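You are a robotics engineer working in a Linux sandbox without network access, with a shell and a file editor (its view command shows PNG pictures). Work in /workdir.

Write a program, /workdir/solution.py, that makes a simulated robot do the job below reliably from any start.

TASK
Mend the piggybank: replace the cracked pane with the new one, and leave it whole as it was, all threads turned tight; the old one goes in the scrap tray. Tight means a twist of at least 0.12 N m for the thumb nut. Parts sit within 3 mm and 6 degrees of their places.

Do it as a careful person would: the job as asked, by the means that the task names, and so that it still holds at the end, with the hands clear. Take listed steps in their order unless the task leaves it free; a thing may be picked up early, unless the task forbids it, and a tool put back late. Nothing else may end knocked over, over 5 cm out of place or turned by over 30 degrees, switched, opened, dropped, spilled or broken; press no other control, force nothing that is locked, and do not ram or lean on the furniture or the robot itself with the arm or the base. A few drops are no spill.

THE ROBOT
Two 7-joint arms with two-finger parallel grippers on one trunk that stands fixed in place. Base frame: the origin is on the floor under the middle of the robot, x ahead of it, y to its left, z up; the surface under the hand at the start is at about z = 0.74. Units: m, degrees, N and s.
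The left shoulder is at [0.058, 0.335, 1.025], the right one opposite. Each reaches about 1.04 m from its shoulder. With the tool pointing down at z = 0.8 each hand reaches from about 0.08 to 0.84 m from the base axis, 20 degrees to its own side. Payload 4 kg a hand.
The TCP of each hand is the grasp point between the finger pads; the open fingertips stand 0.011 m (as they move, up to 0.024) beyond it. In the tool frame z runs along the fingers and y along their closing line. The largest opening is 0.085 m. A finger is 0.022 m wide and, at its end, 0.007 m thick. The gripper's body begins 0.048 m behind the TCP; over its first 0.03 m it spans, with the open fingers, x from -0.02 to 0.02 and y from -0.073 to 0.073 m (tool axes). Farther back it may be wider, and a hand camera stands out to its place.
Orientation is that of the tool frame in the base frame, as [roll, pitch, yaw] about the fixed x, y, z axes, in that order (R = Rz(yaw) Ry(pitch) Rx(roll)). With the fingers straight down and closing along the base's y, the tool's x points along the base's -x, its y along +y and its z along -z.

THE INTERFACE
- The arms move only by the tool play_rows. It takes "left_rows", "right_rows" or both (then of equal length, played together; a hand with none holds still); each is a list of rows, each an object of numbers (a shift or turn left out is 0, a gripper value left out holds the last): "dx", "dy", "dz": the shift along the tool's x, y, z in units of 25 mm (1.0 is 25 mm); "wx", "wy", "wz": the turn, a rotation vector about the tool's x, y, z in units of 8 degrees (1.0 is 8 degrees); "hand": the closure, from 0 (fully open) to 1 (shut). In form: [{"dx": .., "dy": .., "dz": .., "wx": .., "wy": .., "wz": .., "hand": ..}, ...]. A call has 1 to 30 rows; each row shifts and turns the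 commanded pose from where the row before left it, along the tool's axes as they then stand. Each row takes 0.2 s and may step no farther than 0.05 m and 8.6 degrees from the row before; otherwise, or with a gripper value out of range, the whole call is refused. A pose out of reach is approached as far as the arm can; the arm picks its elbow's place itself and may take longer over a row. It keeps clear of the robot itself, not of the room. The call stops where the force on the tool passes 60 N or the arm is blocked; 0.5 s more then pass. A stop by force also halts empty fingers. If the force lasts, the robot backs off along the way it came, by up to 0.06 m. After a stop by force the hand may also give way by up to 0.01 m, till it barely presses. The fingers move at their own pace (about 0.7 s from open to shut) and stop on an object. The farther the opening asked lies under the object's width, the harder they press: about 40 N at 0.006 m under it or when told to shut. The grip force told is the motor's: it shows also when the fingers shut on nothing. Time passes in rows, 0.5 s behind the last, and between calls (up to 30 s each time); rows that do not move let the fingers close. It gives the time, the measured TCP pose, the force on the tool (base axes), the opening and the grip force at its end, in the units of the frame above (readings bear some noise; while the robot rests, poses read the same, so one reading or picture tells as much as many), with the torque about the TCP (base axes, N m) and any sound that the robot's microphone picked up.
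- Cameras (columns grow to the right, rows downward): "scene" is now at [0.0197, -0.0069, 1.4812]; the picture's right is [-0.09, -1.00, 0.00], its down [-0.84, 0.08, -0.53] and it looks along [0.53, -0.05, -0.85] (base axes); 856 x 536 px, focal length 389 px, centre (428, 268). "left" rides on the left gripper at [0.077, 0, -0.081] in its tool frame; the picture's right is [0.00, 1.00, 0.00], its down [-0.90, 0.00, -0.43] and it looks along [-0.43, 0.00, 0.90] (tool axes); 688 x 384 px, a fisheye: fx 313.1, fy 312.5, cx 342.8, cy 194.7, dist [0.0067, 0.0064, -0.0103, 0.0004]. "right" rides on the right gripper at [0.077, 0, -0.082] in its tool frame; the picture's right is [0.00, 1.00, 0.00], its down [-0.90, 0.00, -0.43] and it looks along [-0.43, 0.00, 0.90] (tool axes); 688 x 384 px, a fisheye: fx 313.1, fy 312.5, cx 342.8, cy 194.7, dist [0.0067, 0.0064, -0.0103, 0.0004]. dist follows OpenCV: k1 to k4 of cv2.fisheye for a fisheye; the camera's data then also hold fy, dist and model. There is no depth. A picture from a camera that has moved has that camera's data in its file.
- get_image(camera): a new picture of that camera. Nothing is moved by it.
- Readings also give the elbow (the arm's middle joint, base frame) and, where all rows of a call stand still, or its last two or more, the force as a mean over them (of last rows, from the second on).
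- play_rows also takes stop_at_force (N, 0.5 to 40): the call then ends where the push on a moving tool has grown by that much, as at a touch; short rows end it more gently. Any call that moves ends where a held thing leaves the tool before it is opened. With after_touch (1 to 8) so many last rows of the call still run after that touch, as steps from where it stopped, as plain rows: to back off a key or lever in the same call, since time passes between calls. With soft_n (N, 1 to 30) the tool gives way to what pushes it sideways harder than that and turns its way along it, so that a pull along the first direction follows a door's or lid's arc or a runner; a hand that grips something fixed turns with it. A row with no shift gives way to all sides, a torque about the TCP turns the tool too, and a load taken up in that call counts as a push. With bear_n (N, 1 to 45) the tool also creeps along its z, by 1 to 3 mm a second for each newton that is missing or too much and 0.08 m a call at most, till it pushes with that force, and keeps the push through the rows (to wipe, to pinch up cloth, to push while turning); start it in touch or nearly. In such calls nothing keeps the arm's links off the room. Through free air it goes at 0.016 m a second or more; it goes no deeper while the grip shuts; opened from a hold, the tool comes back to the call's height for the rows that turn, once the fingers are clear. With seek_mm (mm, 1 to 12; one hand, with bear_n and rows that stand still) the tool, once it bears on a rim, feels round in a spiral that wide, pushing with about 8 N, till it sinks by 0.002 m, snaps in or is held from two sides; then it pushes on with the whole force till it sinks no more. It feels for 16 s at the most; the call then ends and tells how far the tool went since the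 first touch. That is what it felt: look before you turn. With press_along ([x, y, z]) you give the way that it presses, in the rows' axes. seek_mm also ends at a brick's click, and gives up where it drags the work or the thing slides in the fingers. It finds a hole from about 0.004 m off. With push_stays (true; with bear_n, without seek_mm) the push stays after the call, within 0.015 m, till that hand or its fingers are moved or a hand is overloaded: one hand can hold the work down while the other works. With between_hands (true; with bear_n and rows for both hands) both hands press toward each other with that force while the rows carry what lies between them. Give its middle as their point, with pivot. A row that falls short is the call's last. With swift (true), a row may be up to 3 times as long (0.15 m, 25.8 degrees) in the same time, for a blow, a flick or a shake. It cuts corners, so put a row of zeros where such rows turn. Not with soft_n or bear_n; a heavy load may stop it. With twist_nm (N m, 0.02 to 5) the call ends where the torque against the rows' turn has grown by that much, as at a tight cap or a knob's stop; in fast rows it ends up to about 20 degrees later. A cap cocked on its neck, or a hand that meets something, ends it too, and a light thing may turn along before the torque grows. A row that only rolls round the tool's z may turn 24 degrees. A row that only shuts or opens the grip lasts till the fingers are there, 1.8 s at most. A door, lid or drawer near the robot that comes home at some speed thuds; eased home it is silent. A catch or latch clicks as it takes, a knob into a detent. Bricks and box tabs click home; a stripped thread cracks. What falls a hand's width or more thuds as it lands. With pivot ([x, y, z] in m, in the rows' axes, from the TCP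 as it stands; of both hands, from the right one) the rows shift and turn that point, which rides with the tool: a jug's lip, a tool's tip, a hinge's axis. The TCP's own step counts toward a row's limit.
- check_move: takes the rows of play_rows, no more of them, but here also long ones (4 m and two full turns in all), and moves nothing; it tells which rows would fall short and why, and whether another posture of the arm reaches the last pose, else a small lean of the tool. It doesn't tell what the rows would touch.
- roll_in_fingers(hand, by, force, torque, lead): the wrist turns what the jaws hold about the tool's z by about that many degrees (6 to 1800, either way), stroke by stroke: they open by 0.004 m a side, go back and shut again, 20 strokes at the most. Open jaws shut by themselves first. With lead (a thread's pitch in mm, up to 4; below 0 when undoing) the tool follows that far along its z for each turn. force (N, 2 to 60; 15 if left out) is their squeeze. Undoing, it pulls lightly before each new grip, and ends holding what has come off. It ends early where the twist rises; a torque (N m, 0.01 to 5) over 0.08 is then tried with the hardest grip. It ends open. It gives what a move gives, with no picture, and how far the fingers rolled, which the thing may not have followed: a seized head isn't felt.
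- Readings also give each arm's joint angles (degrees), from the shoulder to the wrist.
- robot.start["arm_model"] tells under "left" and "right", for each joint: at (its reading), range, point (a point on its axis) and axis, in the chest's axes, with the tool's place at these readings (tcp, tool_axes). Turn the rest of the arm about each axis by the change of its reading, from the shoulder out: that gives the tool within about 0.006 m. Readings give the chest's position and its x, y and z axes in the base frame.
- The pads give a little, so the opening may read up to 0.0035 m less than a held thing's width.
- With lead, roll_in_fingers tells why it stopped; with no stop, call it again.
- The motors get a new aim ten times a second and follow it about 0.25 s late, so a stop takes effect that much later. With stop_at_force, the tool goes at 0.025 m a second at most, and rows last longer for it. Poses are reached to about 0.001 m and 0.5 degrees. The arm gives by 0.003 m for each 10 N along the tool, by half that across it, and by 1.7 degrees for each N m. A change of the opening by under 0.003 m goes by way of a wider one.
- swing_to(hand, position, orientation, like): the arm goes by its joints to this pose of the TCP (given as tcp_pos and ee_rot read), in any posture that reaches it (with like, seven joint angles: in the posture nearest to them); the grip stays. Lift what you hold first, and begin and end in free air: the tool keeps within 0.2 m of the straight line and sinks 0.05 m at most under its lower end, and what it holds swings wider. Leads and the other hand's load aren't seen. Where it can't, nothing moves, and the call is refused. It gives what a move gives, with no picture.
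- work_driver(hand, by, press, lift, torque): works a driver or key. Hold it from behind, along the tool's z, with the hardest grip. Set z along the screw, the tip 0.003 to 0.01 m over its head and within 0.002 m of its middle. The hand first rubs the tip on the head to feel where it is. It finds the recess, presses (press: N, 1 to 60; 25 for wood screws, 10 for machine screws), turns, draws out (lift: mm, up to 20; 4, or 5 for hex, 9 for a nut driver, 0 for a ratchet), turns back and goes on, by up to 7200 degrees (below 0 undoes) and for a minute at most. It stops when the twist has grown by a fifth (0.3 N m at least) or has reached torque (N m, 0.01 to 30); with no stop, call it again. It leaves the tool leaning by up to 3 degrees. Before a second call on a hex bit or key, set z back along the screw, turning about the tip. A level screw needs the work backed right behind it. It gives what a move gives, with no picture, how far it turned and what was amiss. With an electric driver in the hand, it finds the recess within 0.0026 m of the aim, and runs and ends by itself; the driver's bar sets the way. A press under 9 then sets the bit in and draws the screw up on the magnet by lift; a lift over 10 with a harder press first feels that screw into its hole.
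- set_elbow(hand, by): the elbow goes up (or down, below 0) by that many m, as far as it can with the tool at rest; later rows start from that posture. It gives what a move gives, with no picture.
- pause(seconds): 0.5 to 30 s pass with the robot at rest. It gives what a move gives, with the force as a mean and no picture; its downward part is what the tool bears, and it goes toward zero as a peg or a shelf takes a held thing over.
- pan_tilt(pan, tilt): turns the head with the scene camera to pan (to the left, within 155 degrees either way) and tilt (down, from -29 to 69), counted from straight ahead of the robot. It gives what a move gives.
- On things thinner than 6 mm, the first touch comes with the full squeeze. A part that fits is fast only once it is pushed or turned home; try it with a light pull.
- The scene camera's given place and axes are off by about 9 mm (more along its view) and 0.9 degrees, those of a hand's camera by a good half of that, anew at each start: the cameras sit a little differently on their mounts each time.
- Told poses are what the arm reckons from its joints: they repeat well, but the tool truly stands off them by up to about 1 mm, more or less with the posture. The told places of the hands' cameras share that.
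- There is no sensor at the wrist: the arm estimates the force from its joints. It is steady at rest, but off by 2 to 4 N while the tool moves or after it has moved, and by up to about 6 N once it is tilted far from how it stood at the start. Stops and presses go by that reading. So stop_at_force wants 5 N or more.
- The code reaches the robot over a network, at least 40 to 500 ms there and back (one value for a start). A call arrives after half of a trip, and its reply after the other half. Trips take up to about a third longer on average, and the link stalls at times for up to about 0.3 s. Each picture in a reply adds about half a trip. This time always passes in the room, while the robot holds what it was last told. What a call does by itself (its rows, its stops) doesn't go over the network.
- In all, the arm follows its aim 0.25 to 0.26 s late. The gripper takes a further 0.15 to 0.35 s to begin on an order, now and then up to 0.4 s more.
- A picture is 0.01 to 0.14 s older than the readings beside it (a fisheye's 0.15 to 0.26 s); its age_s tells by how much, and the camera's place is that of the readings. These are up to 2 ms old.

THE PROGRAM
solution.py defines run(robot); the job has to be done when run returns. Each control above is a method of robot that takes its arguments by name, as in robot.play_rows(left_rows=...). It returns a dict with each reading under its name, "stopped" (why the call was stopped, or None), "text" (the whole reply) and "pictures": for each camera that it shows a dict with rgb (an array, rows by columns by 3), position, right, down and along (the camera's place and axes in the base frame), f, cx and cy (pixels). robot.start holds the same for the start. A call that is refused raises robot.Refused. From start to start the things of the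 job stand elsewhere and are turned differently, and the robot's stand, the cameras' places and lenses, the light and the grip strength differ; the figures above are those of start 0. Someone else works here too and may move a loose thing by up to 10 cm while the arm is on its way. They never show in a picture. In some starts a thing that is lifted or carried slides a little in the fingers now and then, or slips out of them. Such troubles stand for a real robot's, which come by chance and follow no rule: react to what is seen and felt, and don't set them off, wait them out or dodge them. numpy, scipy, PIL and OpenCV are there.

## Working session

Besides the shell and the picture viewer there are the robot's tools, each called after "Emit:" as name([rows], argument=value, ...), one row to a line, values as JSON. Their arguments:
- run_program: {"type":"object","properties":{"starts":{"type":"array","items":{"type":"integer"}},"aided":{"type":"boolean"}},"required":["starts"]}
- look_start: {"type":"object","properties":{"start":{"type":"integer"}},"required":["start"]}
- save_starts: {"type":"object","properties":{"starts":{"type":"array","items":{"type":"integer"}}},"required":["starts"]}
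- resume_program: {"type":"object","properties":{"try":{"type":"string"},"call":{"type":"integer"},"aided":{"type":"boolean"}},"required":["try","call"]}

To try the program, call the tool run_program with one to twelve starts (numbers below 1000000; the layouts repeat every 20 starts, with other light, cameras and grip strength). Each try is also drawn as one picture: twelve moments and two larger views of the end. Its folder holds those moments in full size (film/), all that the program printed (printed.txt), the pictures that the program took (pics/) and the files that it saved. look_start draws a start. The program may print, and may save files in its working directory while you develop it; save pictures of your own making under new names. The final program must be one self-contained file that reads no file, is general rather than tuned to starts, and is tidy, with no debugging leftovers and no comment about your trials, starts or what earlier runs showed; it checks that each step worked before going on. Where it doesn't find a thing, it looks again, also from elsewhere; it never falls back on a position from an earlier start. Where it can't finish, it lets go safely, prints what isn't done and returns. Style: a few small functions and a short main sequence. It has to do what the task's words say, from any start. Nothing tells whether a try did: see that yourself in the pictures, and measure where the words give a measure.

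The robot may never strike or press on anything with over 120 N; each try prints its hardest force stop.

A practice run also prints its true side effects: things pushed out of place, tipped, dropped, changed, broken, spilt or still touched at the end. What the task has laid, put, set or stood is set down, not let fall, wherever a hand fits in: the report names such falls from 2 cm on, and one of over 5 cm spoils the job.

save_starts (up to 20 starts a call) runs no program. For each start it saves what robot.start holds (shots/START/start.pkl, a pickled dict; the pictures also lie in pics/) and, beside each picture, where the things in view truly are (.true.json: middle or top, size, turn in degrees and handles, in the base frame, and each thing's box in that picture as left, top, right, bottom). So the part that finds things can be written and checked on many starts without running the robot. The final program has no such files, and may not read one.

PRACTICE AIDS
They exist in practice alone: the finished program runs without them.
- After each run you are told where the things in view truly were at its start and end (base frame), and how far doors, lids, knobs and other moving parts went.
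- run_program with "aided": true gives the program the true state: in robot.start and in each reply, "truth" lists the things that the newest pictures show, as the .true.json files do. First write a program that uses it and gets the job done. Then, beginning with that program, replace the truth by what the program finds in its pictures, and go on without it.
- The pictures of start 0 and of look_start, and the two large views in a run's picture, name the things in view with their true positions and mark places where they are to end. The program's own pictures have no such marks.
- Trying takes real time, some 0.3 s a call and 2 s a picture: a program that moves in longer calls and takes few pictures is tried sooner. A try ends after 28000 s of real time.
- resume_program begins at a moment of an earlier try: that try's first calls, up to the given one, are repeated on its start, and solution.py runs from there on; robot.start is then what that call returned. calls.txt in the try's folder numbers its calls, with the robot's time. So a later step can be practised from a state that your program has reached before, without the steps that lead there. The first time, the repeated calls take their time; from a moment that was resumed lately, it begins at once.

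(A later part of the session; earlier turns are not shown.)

```bash
cd /workdir && ls && cat src/a_vision.py
```

```text
dev
pics
runs
shots
solution.py
src
start0
view
"""Mend the piggy bank: undo the four thumb nuts, scrap the cracked pane, fit the new one and
turn the nuts tight again. The right hand works the nuts and the old pane, the left the new pane.

Lengths are in m, in the base frame; yaws are in degrees, the angles of rings in radians.
"""
from collections import namedtuple

import cv2
import numpy as np
from scipy.optimize import least_squares
from scipy.spatial.transform import Rotation

TABLE = 0.74
TRAY_FLOOR, TRAY_RIM, TRAY_SIDE = TABLE + 0.004, TABLE + 0.028, 0.165
SEAT = TABLE + 0.045            # the pig's side, on which the pane rests
PANE = 0.004                    # the pane's thickness
STUD_TIP = SEAT + 0.012
STUD_CIRCLE = 0.054
NUT_HEIGHT, PITCH = 0.015, 0.0008
UP = np.array([0.0, 0.0, 1.0])


class Failed(Exception):
    """A step could not be done."""


def at(place, z):
    return np.array([place[0], place[1], z])


def apart(a, b):
    return float(np.hypot(a[0] - b[0], a[1] - b[1]))


# ---------------------------------------------------------------- seeing

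def tint(red, green, blue):
    """A colour measure that does not depend on the light's strength if the weights sum to 0."""
    return lambda rgb: np.log(rgb + 6) @ np.float32([red, green, blue])


# An upright cylinder: its size, how high its middle lies over its foot, the colour measure in
# which it stands out, and the change of that measure per mm which counts as an edge.
Part = namedtuple('Part', 'radius height middle tint edge')
NUT = Part(0.0098, 0.010, 0.009, tint(1, 0, -1), 0.15)
STUD = Part(0.0024, 0.011, 0.0058, tint(0, 1, -1), 0.1)
KNOB = Part(0.0108, 0.019, 0.014, tint(1, -1, 0), 0.15)
HOLE = Part(0.003, 0.0, 0.003, tint(-0.4, -0.2, -0.4), 0.025)


class Ring(namedtuple('Ring', 'centre angle')):
    """Four places on the stud circle: of the studs, of their nuts or of a pane's holes."""

    def place(self, k, z):
        a = self.angle + k * np.pi / 2
        return at(self.centre, z) + STUD_CIRCLE * np.array([np.cos(a), np.sin(a), 0])

    @staticmethod
    def through(places):
        """The ring that best fits two or more places, given by their numbers."""
        seen = np.array([complex(*p[:2]) for p in places.values()])
        model = STUD_CIRCLE * 1j ** np.array(list(places))
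        angle = np.angle(np.vdot(model - model.mean(), seen - seen.mean()))
        centre = seen.mean() - model.mean() * np.exp(1j * angle)
        return Ring(np.array([centre.real, centre.imag]), angle)


class View:
    """A picture with its camera, corrected by a shift and a turn of the camera on its mount."""

    def __init__(self, picture, mount=np.zeros(6), rise=0.0):
        told = np.column_stack([picture['right'], picture['down'], picture['along']])
        self.picture = picture
        self.eye = picture['position'] + told @ mount[:3] + rise * UP
        self.axes = told @ Rotation.from_rotvec(mount[3:]).as_matrix()

    def pixels(self, points):
        pic = self.picture
        x, y, z = np.moveaxis((points - self.eye) @ self.axes, -1, 0)
        if 'dist' in pic:
            off_axis = np.hypot(x, y) + 1e-9
            angle = np.arctan2(off_axis, z)
            scale = angle * np.polyval([*pic['dist'][::-1], 1], angle ** 2) / off_axis
        else:
            scale = 1 / np.maximum(z, 1e-3)
        return pic['cx'] + pic['f'] * x * scale, pic['cy'] + pic.get('fy', pic['f']) * y * scale

    def plan(self, centre, cells, cell):
        """The picture laid on the level plane through centre; rows run along x, columns along y."""
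        u, v = self.pixels(centre + np.pad(grid(cells, cell), ((0, 0), (0, 0), (0, 1))))
        return cv2.remap(np.float32(self.picture['rgb']), np.float32(u), np.float32(v), cv2.INTER_LINEAR)


def grid(cells, cell):
    steps = np.arange(-cells, cells + 1) * cell
    return np.stack(np.meshgrid(steps, steps, indexing='ij'), -1)


def outline(view, middle, part, cell):
    """The part's outline as the camera sees it there: inward normals, weighted to a sum of 1."""
    depth = view.eye[2] - middle[2]
    low, high = depth / (depth + part.height / 2), depth / (depth - part.height / 2)
    foot, head = ((middle - view.eye)[:2] * (s - 1) for s in (low, high))
    points = grid(int((np.abs(head).max() + part.radius * high) / cell) + 5, cell) - foot
    axis = head - foot
    share = np.clip(points @ axis / (axis @ axis + 1e-12), 0, 1)
    outward = points - share[..., None] * axis
    length = np.linalg.norm(outward, axis=-1) + 1e-9
    weight = np.exp(-0.5 * ((length - part.radius * (low + share * (high - low))) / (1.5 * cell)) ** 2)
    return np.float32(-outward * (weight / length / weight.sum())[..., None])


def match_map(view, middle, part, reach, cell):
    """How well (up to 1) the picture's edges fit the part's outline, for each place round middle."""
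    normals = outline(view, middle, part, cell)
    plan = view.plan(middle, round(reach / cell) + len(normals) // 2, cell)
    measure = cv2.GaussianBlur(part.tint(plan), (0, 0), 0.0004 / cell)
    slope = np.stack(np.gradient(measure, cell * 1000), -1).astype(np.float32)
    slope /= np.sqrt((slope ** 2).sum(-1, keepdims=True) + part.edge ** 2)
    return cv2.matchTemplate(slope, normals, cv2.TM_CCORR)


def find(view, foot, part, reach, least=0.5, cell=0.0003):
    """Where the part's foot is, within reach of the given place and at its height; or None."""
    match = match_map(view, foot + part.middle * UP, part, reach, cell)
    i, j = np.unravel_index(match.argmax(), match.shape)
    if match[i, j] < least or min(i, j) == 0 or max(i, j) == len(match) - 1:
        return None
    between = [(a - c) / (2 * (a - 2 * b + c) - 1e-9) for a, b, c in (match[i - 1:i + 2, j], match[i, j - 1:j + 2])]
    return foot + at((np.add((i, j), between) - len(match) // 2) * cell, 0)


def search_ring(view, foot, part, reach, cell=0.0006):
    """The best ring of four such parts, turned any way, with its centre within reach of foot."""
    match = match_map(view, foot + part.middle * UP, part, reach + STUD_CIRCLE + 2 * cell, cell)
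    match = cv2.dilate(np.maximum(match, 0), np.ones((3, 3))) ** 2
    shifts = grid(round(reach / cell), cell)
    edge, best = (len(match) - len(shifts)) // 2, (-1, None)
    for angle in np.radians(np.arange(0, 90, 1.0)):
        corners = (np.rint(Ring((0, 0), angle).place(k, 0)[:2] / cell).astype(int) + edge for k in range(4))
        total = sum(match[i:i + len(shifts), j:j + len(shifts)] for i, j in corners)
        if total.max() > best[0]:
            best = total.max(), Ring(foot[:2] + shifts[np.unravel_index(total.argmax(), total.shape)], angle)
    return best[1]


def find_each(view, ring, z, part, reach, **how):
    """The parts that show near the ring's places, by their numbers."""
    places = {k: find(view, ring.place(k, z), part, reach, **how) for k in range(4)}
    return {k: p for k, p in places.items() if p is not None}


def fit_ring(places, least=3):
    """The ring through the places, without strays; None if too few agree."""
    places = dict(places)
    while len(places) >= least:
        ring = Ring.through(places)
        miss = {k: apart(p, ring.place(k, 0)) for k, p in places.items()}
        if max(miss.values()) < 0.001:
            return ring
        del places[max(miss, key=miss.get)]
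    return None


def calibrate(pictures, ring, rise):
    """The camera's error on its mount and the ring of nuts, from pictures of the four nuts."""
    foot, level = SEAT + PANE, SEAT + PANE + NUT.middle
    guess = np.r_[np.zeros(6), ring.centre, ring.angle]

    def misses(x):
        views, ring = [View(p, x[:6], rise) for p in pictures], Ring(x[6:8], x[8])
        rays = [(views[i].eye, views[i].axes @ ray, k) for i, k, ray in sights]
        off = [(eye + ray * (level - eye[2]) / ray[2] - ring.place(k, level))[:2] for eye, ray, k in rays]
        return np.r_[np.ravel(off) * 1000, x[:3] * 20, x[3:6] * 20]

    for reach, cell, least in ((0.02, 0.0006, 0.4), (0.004, 0.0003, 0.55), (0.002, 0.0003, 0.65)):
        views = [View(p, guess[:6], rise) for p in pictures]
        sights = [(i, k, (at(p, level) - view.eye) @ view.axes) for i, view in enumerate(views) for k, p in
                  find_each(view, Ring(guess[6:8], guess[8]), foot, NUT, reach, least=least, cell=cell).items()]
        if len(sights) < 2 * len(pictures):
            return None
        guess = least_squares(misses, guess, loss='cauchy', f_scale=2000 * cell, x_scale=0.001).x
    return (guess[:6], Ring(guess[6:8], guess[8])) if misses(guess)[:-6].std() < 0.5 else None


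class Overview:
    """The colours that a view shows on a level plane over the table, relative to the table's own."""

    def __init__(self, view, centre, reach, cell=0.002):
        cells = round(reach / cell)
        rgb = cv2.GaussianBlur(view.plan(centre, cells, cell), (0, 0), 0.7)
        self.places, self.cell = centre[:2] + grid(cells, cell), cell
        red, yellow, light = tint(1, -1, 0)(rgb), tint(0, 1, -1)(rgb), rgb.max(-1)
        green = (red < -0.05) & (light > 60)
        if not green.any():
            green = light >= 0
        self.red, self.yellow = red - np.median(red[green]), yellow - np.median(yellow[green])
        self.lit = light > 0.45 * np.median(light[green])
        self.table = self.lit & (np.abs(self.red) < 0.12) & (np.abs(self.yellow) < 0.12)

    def blobs(self, mask, least, most):
        """The middles of the mask's patches with an area in that range."""
        _, _, stats, middles = cv2.connectedComponentsWithStats(np.uint8(mask & self.lit))
        return [self.places[0, 0] + m[::-1] * self.cell for s, m in zip(stats[1:], middles[1:])
                if least < s[cv2.CC_STAT_AREA] * self.cell ** 2 < most]

    def share(self, mask, place, inner, outer):
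        """The mask's share of an annulus round the place."""
        distance = np.linalg.norm(self.places - place[:2], axis=-1)
        return mask[(distance >= inner) & (distance < outer)].mean()

    def pig(self):
        """The middle of the pig's window: the nearest big pink thing, ringing a yellowish disc."""
        pink = (self.red > 0.35) & (self.red < 0.9) & (self.yellow < 0.05) & self.lit
        amber = (self.red > 0.2) & (self.yellow > 0.12) & self.lit
        distance = np.linalg.norm(grid(round(0.08 / self.cell), self.cell), axis=-1)
        cover = [cv2.filter2D(np.float32(mask), -1, np.float32(zone / zone.sum())) for mask, zone in
                 ((pink, (distance > 0.066) & (distance < 0.078)), (amber, distance < 0.062))]
        fit = cover[0] * cover[1]
        return self.places[np.unravel_index(fit.argmax(), fit.shape)] if fit.max() > 0.2 else None

    def tray(self):
        """The middle of the red square, of which a part may be hidden."""
        vote = np.float32(np.where(self.red > 0.7, 1, -1) * self.lit)
        points, best = grid(round(0.85 * TRAY_SIDE / self.cell), self.cell), (0.4, None)
        for angle in np.radians(np.arange(0, 90, 4.0)):
            c, s = np.cos(angle), np.sin(angle)
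            out = np.abs(points @ [[c, -s], [s, c]]).max(-1) - TRAY_SIDE / 2
            shape = np.float32(out < 0) - np.float32((out >= 0) & (out < 0.015))
            fit = cv2.filter2D(vote, -1, shape / np.abs(shape).sum(), borderType=cv2.BORDER_CONSTANT)
            if fit.max() > best[0]:
                best = fit.max(), self.places[np.unravel_index(fit.argmax(), fit.shape)]
        return best[1]

    def knobs(self):
        """Small crimson things that stand alone."""
        crimson = (self.red > 0.7) & (self.yellow < 0.05)
        return [p for p in self.blobs(crimson, 1.5e-4, 1.5e-3) if self.share(self.red > 0.6, p, 0.03, 0.05) < 0.15]

    def nuts(self):
        """Small brass things."""
        return self.blobs((self.red > 0.15) & (self.yellow > 0.5), 1.2e-4, 1e-3)
```

```bash
cd /workdir && cat dev/base.py && cat dev/e4.py && cat dev/t6.py && cat dev/mont.py && ls runs runs/004_start0
```

```text
import pickle
import numpy as np
from scipy.spatial.transform import Rotation as Rot

def down(yaw=0.0, lean=0.0):
    return Rot.from_euler('z', yaw, degrees=True).as_matrix() @ Rot.from_euler('y', lean, degrees=True).as_matrix() @ np.diag([-1., 1., -1.])

class Arm:
    def __init__(s, robot, side):
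        s.robot, s.side = robot, side
        s.take(robot.start)
        s.sync()
        s.hand = None
        s.n = 0
    def take(s, r):
        s.r = r
        s.mpos = np.array(r[s.side + '_tcp_pos'])
        s.mR = Rot.from_euler('xyz', r[s.side + '_ee_rot'], degrees=True).as_matrix()
        s.gap = r[s.side + '_finger_gap']
        s.force = np.array(r[s.side + '_force'])
        return r
    def sync(s):
        s.pos, s.R = s.mpos.copy(), s.mR.copy()
    def show(s, tag, full=False):
        r = s.r; k = s.side
        print(tag, 't', r.get('clock'), 'cmd', s.pos.round(4).tolist(), 'pos', r[k+'_tcp_pos'], r[k+'_ee_rot'], 'F', r.get(k+'_mean force', r[k+'_force']), 'Tz', r[k+'_ft_torque'][2], 'gap', r[k+'_finger_gap'], r[k+'_grip_force'], 'j7', r[k+'_joint angles'][6], 'stop', r.get('stopped'))
        if full:
            print('   |', '\n   | '.join(l for l in r['text'].split('\n') if not l.startswith(('left_', 'right_', 'chest', 'head', 'clock'))))
    def rows(s, pos=None, R=None, step=0.03, turn=8.0, hand=None):
        pos = s.pos if pos is None else np.array(pos, float)
        R = s.R if R is None else R
        w = Rot.from_matrix(s.R.T @ R).as_rotvec()
        n = int(max(1, np.ceil(np.linalg.norm(pos - s.pos) / step), np.ceil(np.degrees(np.linalg.norm(w)) / turn)))
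        out = []
        for i in range(n):
            Ri = s.R @ Rot.from_rotvec(w * i / n).as_matrix()
            d = Ri.T @ (pos - s.pos) / n / 0.025
            a = np.degrees(w) / n / 8
            row = dict(zip(('dx', 'dy', 'dz', 'wx', 'wy', 'wz'), map(float, (*d, *a))))
            if hand is not None:
                row['hand'] = hand
            out.append(row)
        return out
    def play(s, rows, **kw):
        for i in range(0, len(rows), 30):
            s.take(s.robot.play_rows(**{s.side + '_rows': rows[i:i + 30]}, **kw))
            if s.r['stopped']:
                break
        return s.r
    def go(s, pos=None, R=None, step=0.03, hand=None, **kw):
        s.play(s.rows(pos, R, step, hand=hand), **kw)
        if s.r['stopped'] or 'bear_n' in kw or 'soft_n' in kw:
            s.sync()
        else:
            s.pos = s.pos if pos is None else np.array(pos, float)
            s.R = s.R if R is None else R
        return s.r
    def roll(s, **kw):
        s.take(s.robot.roll_in_fingers(hand=s.side, **kw))
        s.sync()
        return s.r
    def grip(s, gap):
        return s.play([{'hand': float(np.clip(1 - gap / 0.085, 0, 1))}])
    def look(s, tag=None):
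        r = s.robot.get_image(camera=s.side)
        s.lr = r
        if tag:
            pickle.dump(r, open(f'{tag}.pkl', 'wb'))
        return r['pictures'][s.side]

def truth(r, name):
    t = r['truth']
    if isinstance(t, dict):
        t = t.get('things', t)
    return [x for x in t if x['name'] == name]

def tell(r, name):
    print('    truth', name, [(x['centre'], x['yaw'], x['tilt']) for x in truth(r, name)])
def run(robot):
    L, A = Arm(robot, 'left'), Arm(robot, 'right')
    c = np.array(truth(robot.start, 'cracked pane')[0]['centre'])
    p = np.array(truth(robot.start, 'new pane')[0]['centre'])
    L.go([p[0], max(p[1], c[1] + 0.3), 0.95], down())
    for i, (yaw, z) in enumerate([(0, 0.96), (45, 0.87), (-10, 0.87), (-65, 0.87), (-120, 0.87)]):
        A.go([c[0], c[1], z], down(yaw)); A.play([{}]); A.show('R')
        A.look(f'R{i}')
    A.go([c[0], c[1], 0.89], down(-120))
    for kw, a, n in (({}, -3, 7), ({}, 3, 7), ({'swift': True}, -7, 3), ({'swift': True}, 7, 3)):
        try:
            A.play([{'wz': a}] * n, **kw); A.show(f'roll {kw} {a}'); print(A.r['right_joint angles'])
        except robot.Refused as e:
            print('refused', e)
    A.go([0.45, c[1] - 0.3, 0.95], down())
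    for i, (yaw, z) in enumerate([(0, 0.92), (-35, 0.82), (15, 0.82), (65, 0.82), (120, 0.82), (0, 0.79)]):
        L.go([p[0], p[1], z], down(yaw)); L.play([{}]); L.show('L')
        L.look(f'L{i}')
    L.go([p[0], p[1], 0.87], down())
    L.go([c[0], c[1], 0.87], down()); L.look('Lpig'); tell(L.lr, 'leaflet')
import sys, pickle, glob, json, time
sys.path.insert(0,'src')
from a_vision import *
np.set_printoptions(precision=1, suppress=True, linewidth=200)
for s in range(20):
    st=pickle.load(open(f'shots/{s}/start.pkl','rb'))
    T={t['name']:np.array(t.get('centre',t.get('top'))) for t in json.load(open(f'shots/{s}/pics/000_scene.true.json'))['things']}
    v=View(st['pictures']['scene']); t0=time.time()
    o=Overview(v,np.array([0.5,0,SEAT]),0.6); pig=o.pig()
    o=Overview(v,np.array([0.5,0,TABLE+0.014]),0.6); tr=o.tray(); kn=o.knobs(); nu=o.nuts()
    f=lambda p,n: None if p is None else (p-T[n][:2])*1000
    print(s,'pig',f(pig,'cracked pane'),'tray',f(tr,'scrap tray'),'knobs',[f(k,'new pane') for k in kn],'nuts',len(nu),sum(apart(n,T['cracked pane'])<0.13 for n in nu),'%.1f'%(time.time()-t0))
for d in sorted(glob.glob('runs/005_*')):
    rs=[pickle.load(open(f'{d}/R{i}.pkl','rb')) for i in range(5)]
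    c=np.array([t for t in rs[0]['truth'] if t['name']=='cracked pane'][0]['centre'])
    pics=[r['pictures']['right'] for r in rs]; t0=time.time()
    ring=search_ring(View(pics[0]),at(c+[0.02,-0.02,0],SEAT+PANE),NUT,0.045)
    m,r2=calibrate(pics,ring,0)
    print(d[-7:],(ring.centre-c[:2])*1000,np.degrees(ring.angle),m[:3]*1000,np.degrees(m[3:]),(r2.centre-c[:2])*1000,'%.2f'%np.degrees(r2.angle),'%.1f'%(time.time()-t0))
import sys, pickle, cv2, numpy as np
out, cols, scale = sys.argv[1], int(sys.argv[2]), float(sys.argv[3])
ims=[]
for f in sys.argv[4:]:
    if f.endswith('.pkl'):
        r=pickle.load(open(f,'rb')); p=list(r['pictures'].values())[0] if 'pictures' in r else r; im=p['rgb'][...,::-1].copy()
    else: im=cv2.imread(f)
    im=cv2.resize(im,None,fx=scale,fy=scale,interpolation=cv2.INTER_CUBIC if scale>1 else cv2.INTER_AREA)
    cv2.putText(im,f.split('/')[-1],(5,15),0,0.5,(0,255,255),1)
    ims.append(im)
h=max(i.shape[0] for i in ims); w=max(i.shape[1] for i in ims)
ims=[cv2.copyMakeBorder(i,0,h-i.shape[0],0,w-i.shape[1],0) for i in ims]
while len(ims)%cols: ims.append(np.zeros_like(ims[0]))
cv2.imwrite(out,np.vstack([np.hstack(ims[k:k+cols]) for k in range(0,len(ims),cols)]))
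runs:
002_start0
003_start0
004_start0
004_start10
005_start1
005_start12
005_start13
005_start15
005_start18
005_start19
005_start2
005_start3
005_start4
005_start5
005_start7
005_start9

runs/004_start0:
calls.txt
film
film.png
lifted.pkl
parked.pkl
pics
printed.txt
pull10.pkl
pull11.pkl
pull12.pkl
pull13.pkl
pull9.pkl
solution.py
stud.pkl
stud2.pkl
```

```bash
cd /workdir && cat runs/004_start0/solution.py | tail -60; cut -c1-260 runs/004_start0/printed.txt | tail -60; python3 dev/mont.py view/m.png 2 1 runs/004_start0/lifted.pkl runs/004_start0/parked.pkl runs/004_start0/stud.pkl runs/004_start0/stud2.pkl runs/005_start1/L5.pkl runs/005_start1/R2.pkl
```

```text
            s.sync()
        else:
            s.pos = s.pos if pos is None else np.array(pos, float)
            s.R = s.R if R is None else R
        return s.r
    def roll(s, **kw):
        s.take(s.robot.roll_in_fingers(hand=s.side, **kw))
        s.sync()
        return s.r
    def grip(s, gap):
        return s.play([{'hand': float(np.clip(1 - gap / 0.085, 0, 1))}])
    def look(s, tag=None):
        r = s.robot.get_image(camera=s.side)
        s.lr = r
        if tag:
            pickle.dump(r, open(f'{tag}.pkl', 'wb'))
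        return r['pictures'][s.side]

def truth(r, name):
    t = r['truth']
    if isinstance(t, dict):
        t = t.get('things', t)
    return [x for x in t if x['name'] == name]

def tell(r, name):
    print('    truth', name, [(x['centre'], x['yaw'], x['tilt']) for x in truth(r, name)])
def H(g): return {'hand': float(1 - g / 0.085)}
def nut(A, n):
    r = A.robot.get_image(camera=A.side)
    t = min(truth(r, 'thumb nut'), key=lambda x: np.linalg.norm(np.array(x['centre'])[:2] - n[:2]))
    print('      nut', t['centre'], t['yaw'], t['tilt'], t['foot_top_z'], 'pig', [(x['centre'], x['yaw'], x['tilt']) for x in truth(r, 'piggy bank')])
    return r
def run(robot):
    L, A = Arm(robot, 'left'), Arm(robot, 'right')
    c = np.array(truth(robot.start, 'cracked pane')[0]['centre'])
    n = c + [-0.038, -0.038, 0]
    A.go([n[0], n[1], 0.86], down(-130), hand=0.6); A.show('above')
    A.go([n[0], n[1], 0.815], down(-130)); A.show('R')
    z = 0.815
    for i in range(14):
        A.play([{'hand': 1.0}]); A.show('grip')
        A.play([{'wz': -180/8/8, 'dz': -0.0004/8/0.025}] * 8 + [{}] * 2); A.show(f'turned {i}')
        z += 0.0004
        if i in (0, 9, 10, 11, 12, 13):
            nut(A, n)
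        if i >= 9:
            A.play([{'dz': -0.003/0.025}, {}, {}, {}]); A.show('  pull')
            pickle.dump(nut(A, n), open(f'pull{i}.pkl', 'wb'))
            A.play([{'dz': 0.003/0.025}, {}, {}]); A.show('  back')
        if i == 13: break
        A.play([H(0.028)] + [{'wz': 180/8/8}] * 8); A.show('back')
    A.pos = np.array([n[0], n[1], z]); A.R = down(50)
    A.go([n[0], n[1], 0.84], down()); A.show('lift')
    A.look('lifted'); nut(A, n)
    A.go([0.40, -0.04, 0.84]); 
    A.go([0.40, -0.04, 0.775]); A.show('low')
    A.go([0.40, -0.04, 0.76], step=0.002, stop_at_force=6); A.show('down')
    A.grip(0.04); A.go([0.40, -0.04, 0.84]); A.look('parked'); nut(A, np.array([0.40, -0.04, 0]))
    A.go([n[0]+0.03, n[1]-0.03, 0.84]); A.look('stud')
    A.go([n[0]-0.06, n[1], 0.83], down(0, -35)); A.look('stud2'); A.show('lean')
turned 2 t 27.4 cmd [0.512, -0.038, 0.815] pos [0.5124, -0.0381, 0.8167] [180.0, 0.2, -130.3] F [0.07, -2.64, -1.36] Tz 0.01 gap 0.0195 39.8 j7 149.5 stop None
back t 30.8 cmd [0.512, -0.038, 0.815] pos [0.5121, -0.0374, 0.8176] [-180.0, -0.2, 49.9] F [-1.0, -1.3, -1.7] Tz -0.05 gap 0.0275 0.0 j7 45.7 stop None
grip t 32.0 cmd [0.512, -0.038, 0.815] pos [0.5119, -0.0379, 0.8174] [180.0, -0.2, 50.1] F [-0.37, -0.65, -0.37] Tz -0.03 gap 0.0195 39.3 j7 45.8 stop None
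turned 3 t 35.2 cmd [0.512, -0.038, 0.815] pos [0.5122, -0.0381, 0.8182] [180.0, 0.2, -130.0] F [-0.27, -2.42, -1.76] Tz -0.01 gap 0.0195 39.5 j7 149.7 stop None
back t 38.5 cmd [0.512, -0.038, 0.815] pos [0.512, -0.0375, 0.8178] [-180.0, 0.0, 49.9] F [-1.0, -1.8, -1.6] Tz -0.06 gap 0.0285 0.1 j7 45.7 stop None
grip t 39.8 cmd [0.512, -0.038, 0.815] pos [0.5121, -0.038, 0.8179] [179.9, 0.0, 50.0] F [-0.33, -1.52, -1.17] Tz 0.1 gap 0.0195 40.0 j7 45.6 stop None
turned 4 t 43.0 cmd [0.512, -0.038, 0.815] pos [0.5122, -0.0381, 0.8183] [179.9, 0.2, -130.1] F [-0.6, -2.37, -2.21] Tz -0.02 gap 0.0184 39.6 j7 149.8 stop None
back t 46.6 cmd [0.512, -0.038, 0.815] pos [0.5126, -0.0381, 0.8194] [180.0, -0.3, 49.8] F [-1.0, 0.5, -2.1] Tz 0.15 gap 0.0275 0.0 j7 46.0 stop None
grip t 47.8 cmd [0.512, -0.038, 0.815] pos [0.5123, -0.0372, 0.8191] [180.0, -0.3, 49.9] F [-1.0, 0.61, -2.05] Tz 0.11 gap 0.0184 39.8 j7 46.0 stop None
turned 5 t 51.0 cmd [0.512, -0.038, 0.815] pos [0.512, -0.0385, 0.8197] [179.9, 0.2, -129.9] F [-5.48, -3.3, -1.97] Tz 0.1 gap 0.0184 40.1 j7 150.0 stop None
back t 54.8 cmd [0.512, -0.038, 0.815] pos [0.5123, -0.0382, 0.8206] [180.0, -0.3, 49.7] F [-2.1, -1.7, -1.7] Tz 0.07 gap 0.0275 0.1 j7 45.9 stop None
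grip t 56.0 cmd [0.512, -0.038, 0.815] pos [0.5117, -0.0382, 0.8199] [-180.0, -0.2, 49.9] F [-2.17, -0.78, -1.41] Tz -0.02 gap 0.0184 40.4 j7 46.0 stop None
turned 6 t 59.2 cmd [0.512, -0.038, 0.815] pos [0.5126, -0.0385, 0.8205] [179.9, 0.1, -130.3] F [-1.86, -1.37, -0.83] Tz 0.09 gap 0.0184 39.7 j7 149.9 stop None
back t 62.6 cmd [0.512, -0.038, 0.815] pos [0.5125, -0.0379, 0.8204] [180.0, -0.2, 49.5] F [0.0, -1.2, -3.1] Tz 0.01 gap 0.0275 0.1 j7 45.7 stop None
grip t 63.8 cmd [0.512, -0.038, 0.815] pos [0.5125, -0.038, 0.8203] [179.9, -0.2, 50.2] F [-0.44, -0.37, -2.6] Tz -0.03 gap 0.0184 39.5 j7 46.1 stop None
turned 7 t 67.0 cmd [0.512, -0.038, 0.815] pos [0.5119, -0.039, 0.8206] [179.9, 0.1, -129.8] F [-5.11, -2.75, -1.09] Tz 0.02 gap 0.0184 39.6 j7 150.2 stop None
back t 70.6 cmd [0.512, -0.038, 0.815] pos [0.5117, -0.0372, 0.8206] [-179.7, 0.0, 49.5] F [-0.2, -0.8, -2.3] Tz 0.06 gap 0.0275 0.0 j7 45.5 stop None
grip t 72.0 cmd [0.512, -0.038, 0.815] pos [0.5116, -0.0385, 0.8217] [179.9, -0.4, 50.1] F [-0.99, -1.46, -1.69] Tz 0.05 gap 0.0184 39.8 j7 46.1 stop None
turned 8 t 75.2 cmd [0.512, -0.038, 0.815] pos [0.5127, -0.0388, 0.8223] [-180.0, 0.2, -130.1] F [-0.16, -1.94, -1.42] Tz -0.04 gap 0.0184 40.1 j7 150.0 stop None
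back t 79.3 cmd [0.512, -0.038, 0.815] pos [0.5123, -0.0392, 0.8219] [179.9, -0.2, 50.2] F [0.7, -0.9, -0.8] Tz -0.14 gap 0.0275 0.0 j7 46.4 stop None
grip t 80.7 cmd [0.512, -0.038, 0.815] pos [0.5122, -0.0388, 0.8222] [180.0, -0.3, 49.7] F [-0.34, -1.46, -1.69] Tz -0.14 gap 0.0184 40.0 j7 45.9 stop None
turned 9 t 83.8 cmd [0.512, -0.038, 0.815] pos [0.5125, -0.0399, 0.8228] [180.0, 0.2, -129.9] F [-4.74, -2.36, -2.12] Tz -0.03 gap 0.0184 40.0 j7 150.3 stop None
      nut [0.513, -0.039, 0.8] -107.0 0 [0.793, 0.808] pig [([0.553, 0.014, 0.773], -89.0, 0)]
  pull t 85.4 cmd [0.512, -0.038, 0.815] pos [0.5126, -0.0388, 0.8247] [-179.9, 0.0, -130.2] F [-1.78, -1.18, -5.57] Tz -0.07 gap 0.0184 39.9 j7 150.2 stop None
      nut [0.513, -0.038, 0.802] -108.0 1 [0.795, 0.81] pig [([0.553, 0.015, 0.774], -89.0, 1)]
  back t 86.7 cmd [0.512, -0.038, 0.815] pos [0.5121, -0.0388, 0.8227] [-180.0, 0.3, -130.1] F [-1.0, -1.16, -3.59] Tz -0.13 gap 0.0184 39.9 j7 149.9 stop None
back t 89.9 cmd [0.512, -0.038, 0.815] pos [0.512, -0.0382, 0.8235] [179.9, -0.3, 49.6] F [-1.6, -2.1, -3.2] Tz -0.01 gap 0.0275 0.0 j7 45.9 stop None
grip t 91.3 cmd [0.512, -0.038, 0.815] pos [0.512, -0.0383, 0.8236] [179.9, -0.3, 49.8] F [-1.43, -1.37, -2.39] Tz 0.0 gap 0.0184 40.3 j7 45.9 stop None
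turned 10 t 94.5 cmd [0.512, -0.038, 0.815] pos [0.5127, -0.0392, 0.8241] [179.9, 0.1, -130.2] F [-1.92, -4.22, -2.06] Tz -0.01 gap 0.0184 39.8 j7 150.3 stop None
      nut [0.512, -0.04, 0.801] 72.0 0 [0.793, 0.808] pig [([0.552, 0.013, 0.773], -89.0, 0)]
  pull t 96.0 cmd [0.512, -0.038, 0.815] pos [0.5124, -0.039, 0.8256] [179.8, 0.0, -130.1] F [-1.51, -0.95, -7.21] Tz 0.04 gap 0.0184 39.9 j7 150.5 stop None
      nut [0.512, -0.04, 0.802] 72.0 0 [0.795, 0.81] pig [([0.552, 0.013, 0.774], -89.0, 1)]
  back t 98.2 cmd [0.512, -0.038, 0.815] pos [0.5119, -0.0385, 0.8243] [179.9, 0.3, -130.2] F [-0.38, -3.13, -4.62] Tz 0.07 gap 0.0184 39.9 j7 150.1 stop None
back t 101.6 cmd [0.512, -0.038, 0.815] pos [0.5121, -0.0376, 0.8237] [-179.7, -0.2, 49.7] F [-0.3, -1.8, -2.6] Tz -0.1 gap 0.0275 0.1 j7 46.3 stop None
grip t 102.8 cmd [0.512, -0.038, 0.815] pos [0.512, -0.0374, 0.8234] [-180.0, 0.2, 49.8] F [-1.43, -0.9, -2.29] Tz -0.11 gap 0.0184 39.4 j7 45.9 stop None
turned 11 t 106.1 cmd [0.512, -0.038, 0.815] pos [0.5124, -0.0381, 0.824] [-179.9, 0.2, -130.1] F [-2.19, -3.32, -1.96] Tz 0.03 gap 0.0184 39.8 j7 150.1 stop None
      nut [0.513, -0.037, 0.801] -108.0 0 [0.794, 0.809] pig [([0.553, 0.016, 0.773], -89.0, 0)]
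  pull t 107.6 cmd [0.512, -0.038, 0.815] pos [0.5116, -0.038, 0.8261] [-180.0, 0.0, -130.0] F [-0.33, -1.94, -6.16] Tz -0.02 gap 0.0184 39.4 j7 150.3 stop None
      nut [0.513, -0.037, 0.803] -108.0 1 [0.796, 0.811] pig [([0.552, 0.016, 0.774], -89.0, 1)]
  back t 108.9 cmd [0.512, -0.038, 0.815] pos [0.5113, -0.0382, 0.8241] [-180.0, 0.3, -130.1] F [-1.39, -1.61, -4.24] Tz -0.01 gap 0.0184 40.1 j7 150.0 stop None
back t 112.3 cmd [0.512, -0.038, 0.815] pos [0.5117, -0.0377, 0.8247] [180.0, 0.1, 49.6] F [-0.4, -0.2, -1.6] Tz 0.09 gap 0.0275 0.0 j7 45.8 stop None
grip t 113.5 cmd [0.512, -0.038, 0.815] pos [0.5115, -0.0375, 0.8244] [180.0, 0.1, 49.7] F [-1.76, -1.5, -1.09] Tz 0.05 gap 0.0184 39.6 j7 45.7 stop None
turned 12 t 116.7 cmd [0.512, -0.038, 0.815] pos [0.5122, -0.0381, 0.8252] [-179.8, 0.2, -130.2] F [-1.23, -1.25, -0.77] Tz 0.01 gap 0.0184 39.7 j7 150.0 stop None
      nut [0.512, -0.039, 0.802] 72.0 0 [0.794, 0.809] pig [([0.552, 0.014, 0.773], -89.0, 0)]
  pull t 118.2 cmd [0.512, -0.038, 0.815] pos [0.5121, -0.0382, 0.828] [-179.9, 0.2, -130.2] F [-0.84, -0.22, -2.37] Tz -0.01 gap 0.0184 39.5 j7 150.2 stop None
      nut [0.512, -0.039, 0.805] 72.0 0 [0.797, 0.812] pig [([0.552, 0.014, 0.773], -89.0, 0)]
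  back t 119.6 cmd [0.512, -0.038, 0.815] pos [0.5122, -0.0381, 0.8252] [-179.9, 0.2, -130.2] F [-0.46, -0.49, -1.49] Tz 0.15 gap 0.0184 40.0 j7 150.1 stop None
back t 123.1 cmd [0.512, -0.038, 0.815] pos [0.511, -0.0377, 0.8254] [-180.0, -0.3, 49.8] F [-0.9, -0.4, -1.6] Tz -0.01 gap 0.0275 0.0 j7 46.5 stop None
grip t 124.5 cmd [0.512, -0.038, 0.815] pos [0.5117, -0.0378, 0.8253] [179.9, -0.3, 49.9] F [-0.59, -1.1, -1.55] Tz 0.02 gap 0.0184 39.9 j7 46.4 stop None
turned 13 t 127.6 cmd [0.512, -0.038, 0.815] pos [0.5128, -0.0388, 0.8266] [-180.0, 0.1, -130.1] F [-0.41, -1.02, -1.69] Tz 0.09 gap 0.0184 39.5 j7 150.5 stop None
      nut [0.513, -0.038, 0.802] -108.0 1 [0.794, 0.81] pig [([0.553, 0.015, 0.773], -89.0, 0)]
  pull t 129.2 cmd [0.512, -0.038, 0.815] pos [0.5118, -0.0378, 0.8288] [179.9, 0.1, -130.1] F [-0.58, 0.31, -2.01] Tz 0.05 gap 0.0184 39.6 j7 150.5 stop None
      nut [0.512, -0.037, 0.805] -108.0 1 [0.797, 0.812] pig [([0.552, 0.015, 0.773], -89.0, 0)]
  back t 130.5 cmd [0.512, -0.038, 0.815] pos [0.512, -0.0377, 0.8258] [179.9, 0.1, -130.1] F [-0.85, -1.31, -2.73] Tz -0.11 gap 0.0184 39.9 j7 150.4 stop None
lift t 132.5 cmd [0.512, -0.038, 0.84] pos [0.5124, -0.0376, 0.8464] [-179.9, -0.2, 179.9] F [-0.2, -1.0, -3.1] Tz 0.03 gap 0.0184 39.7 j7 103.9 stop None
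      nut [0.513, -0.038, 0.821] -158.0 1 [0.813, 0.828] pig [([0.552, 0.015, 0.773], -90.0, 0)]
low t 135.5 cmd [0.4, -0.04, 0.775] pos [0.3997, -0.0397, 0.7806] [-179.9, 0.0, -180.0] F [-0.3, -1.4, -2.1] Tz 0.04 gap 0.0184 39.7 j7 82.0 stop None
down t 137.6 cmd [0.3998, -0.0393, 0.7731] pos [0.3998, -0.0393, 0.7731] [-179.9, 0.0, -180.0] F [-1.8, -1.9, -1.7] Tz 0.07 gap 0.0184 39.6 j7 81.7 stop stopped in row 7 (right hand): the force on the tool changed by as much as was asked; the commanded pose no
      nut [0.401, -0.039, 0.747] -157.0 0 [0.74, 0.755] pig [([0.552, 0.015, 0.773], -90.0, 0)]
lean t 143.9 cmd [0.452, -0.038, 0.83] pos [0.452, -0.0389, 0.8296] [179.7, 35.3, 179.7] F [-0.2, -3.5, -2.7] Tz 0.17 gap 0.0397 0.1 j7 45.2 stop None
```

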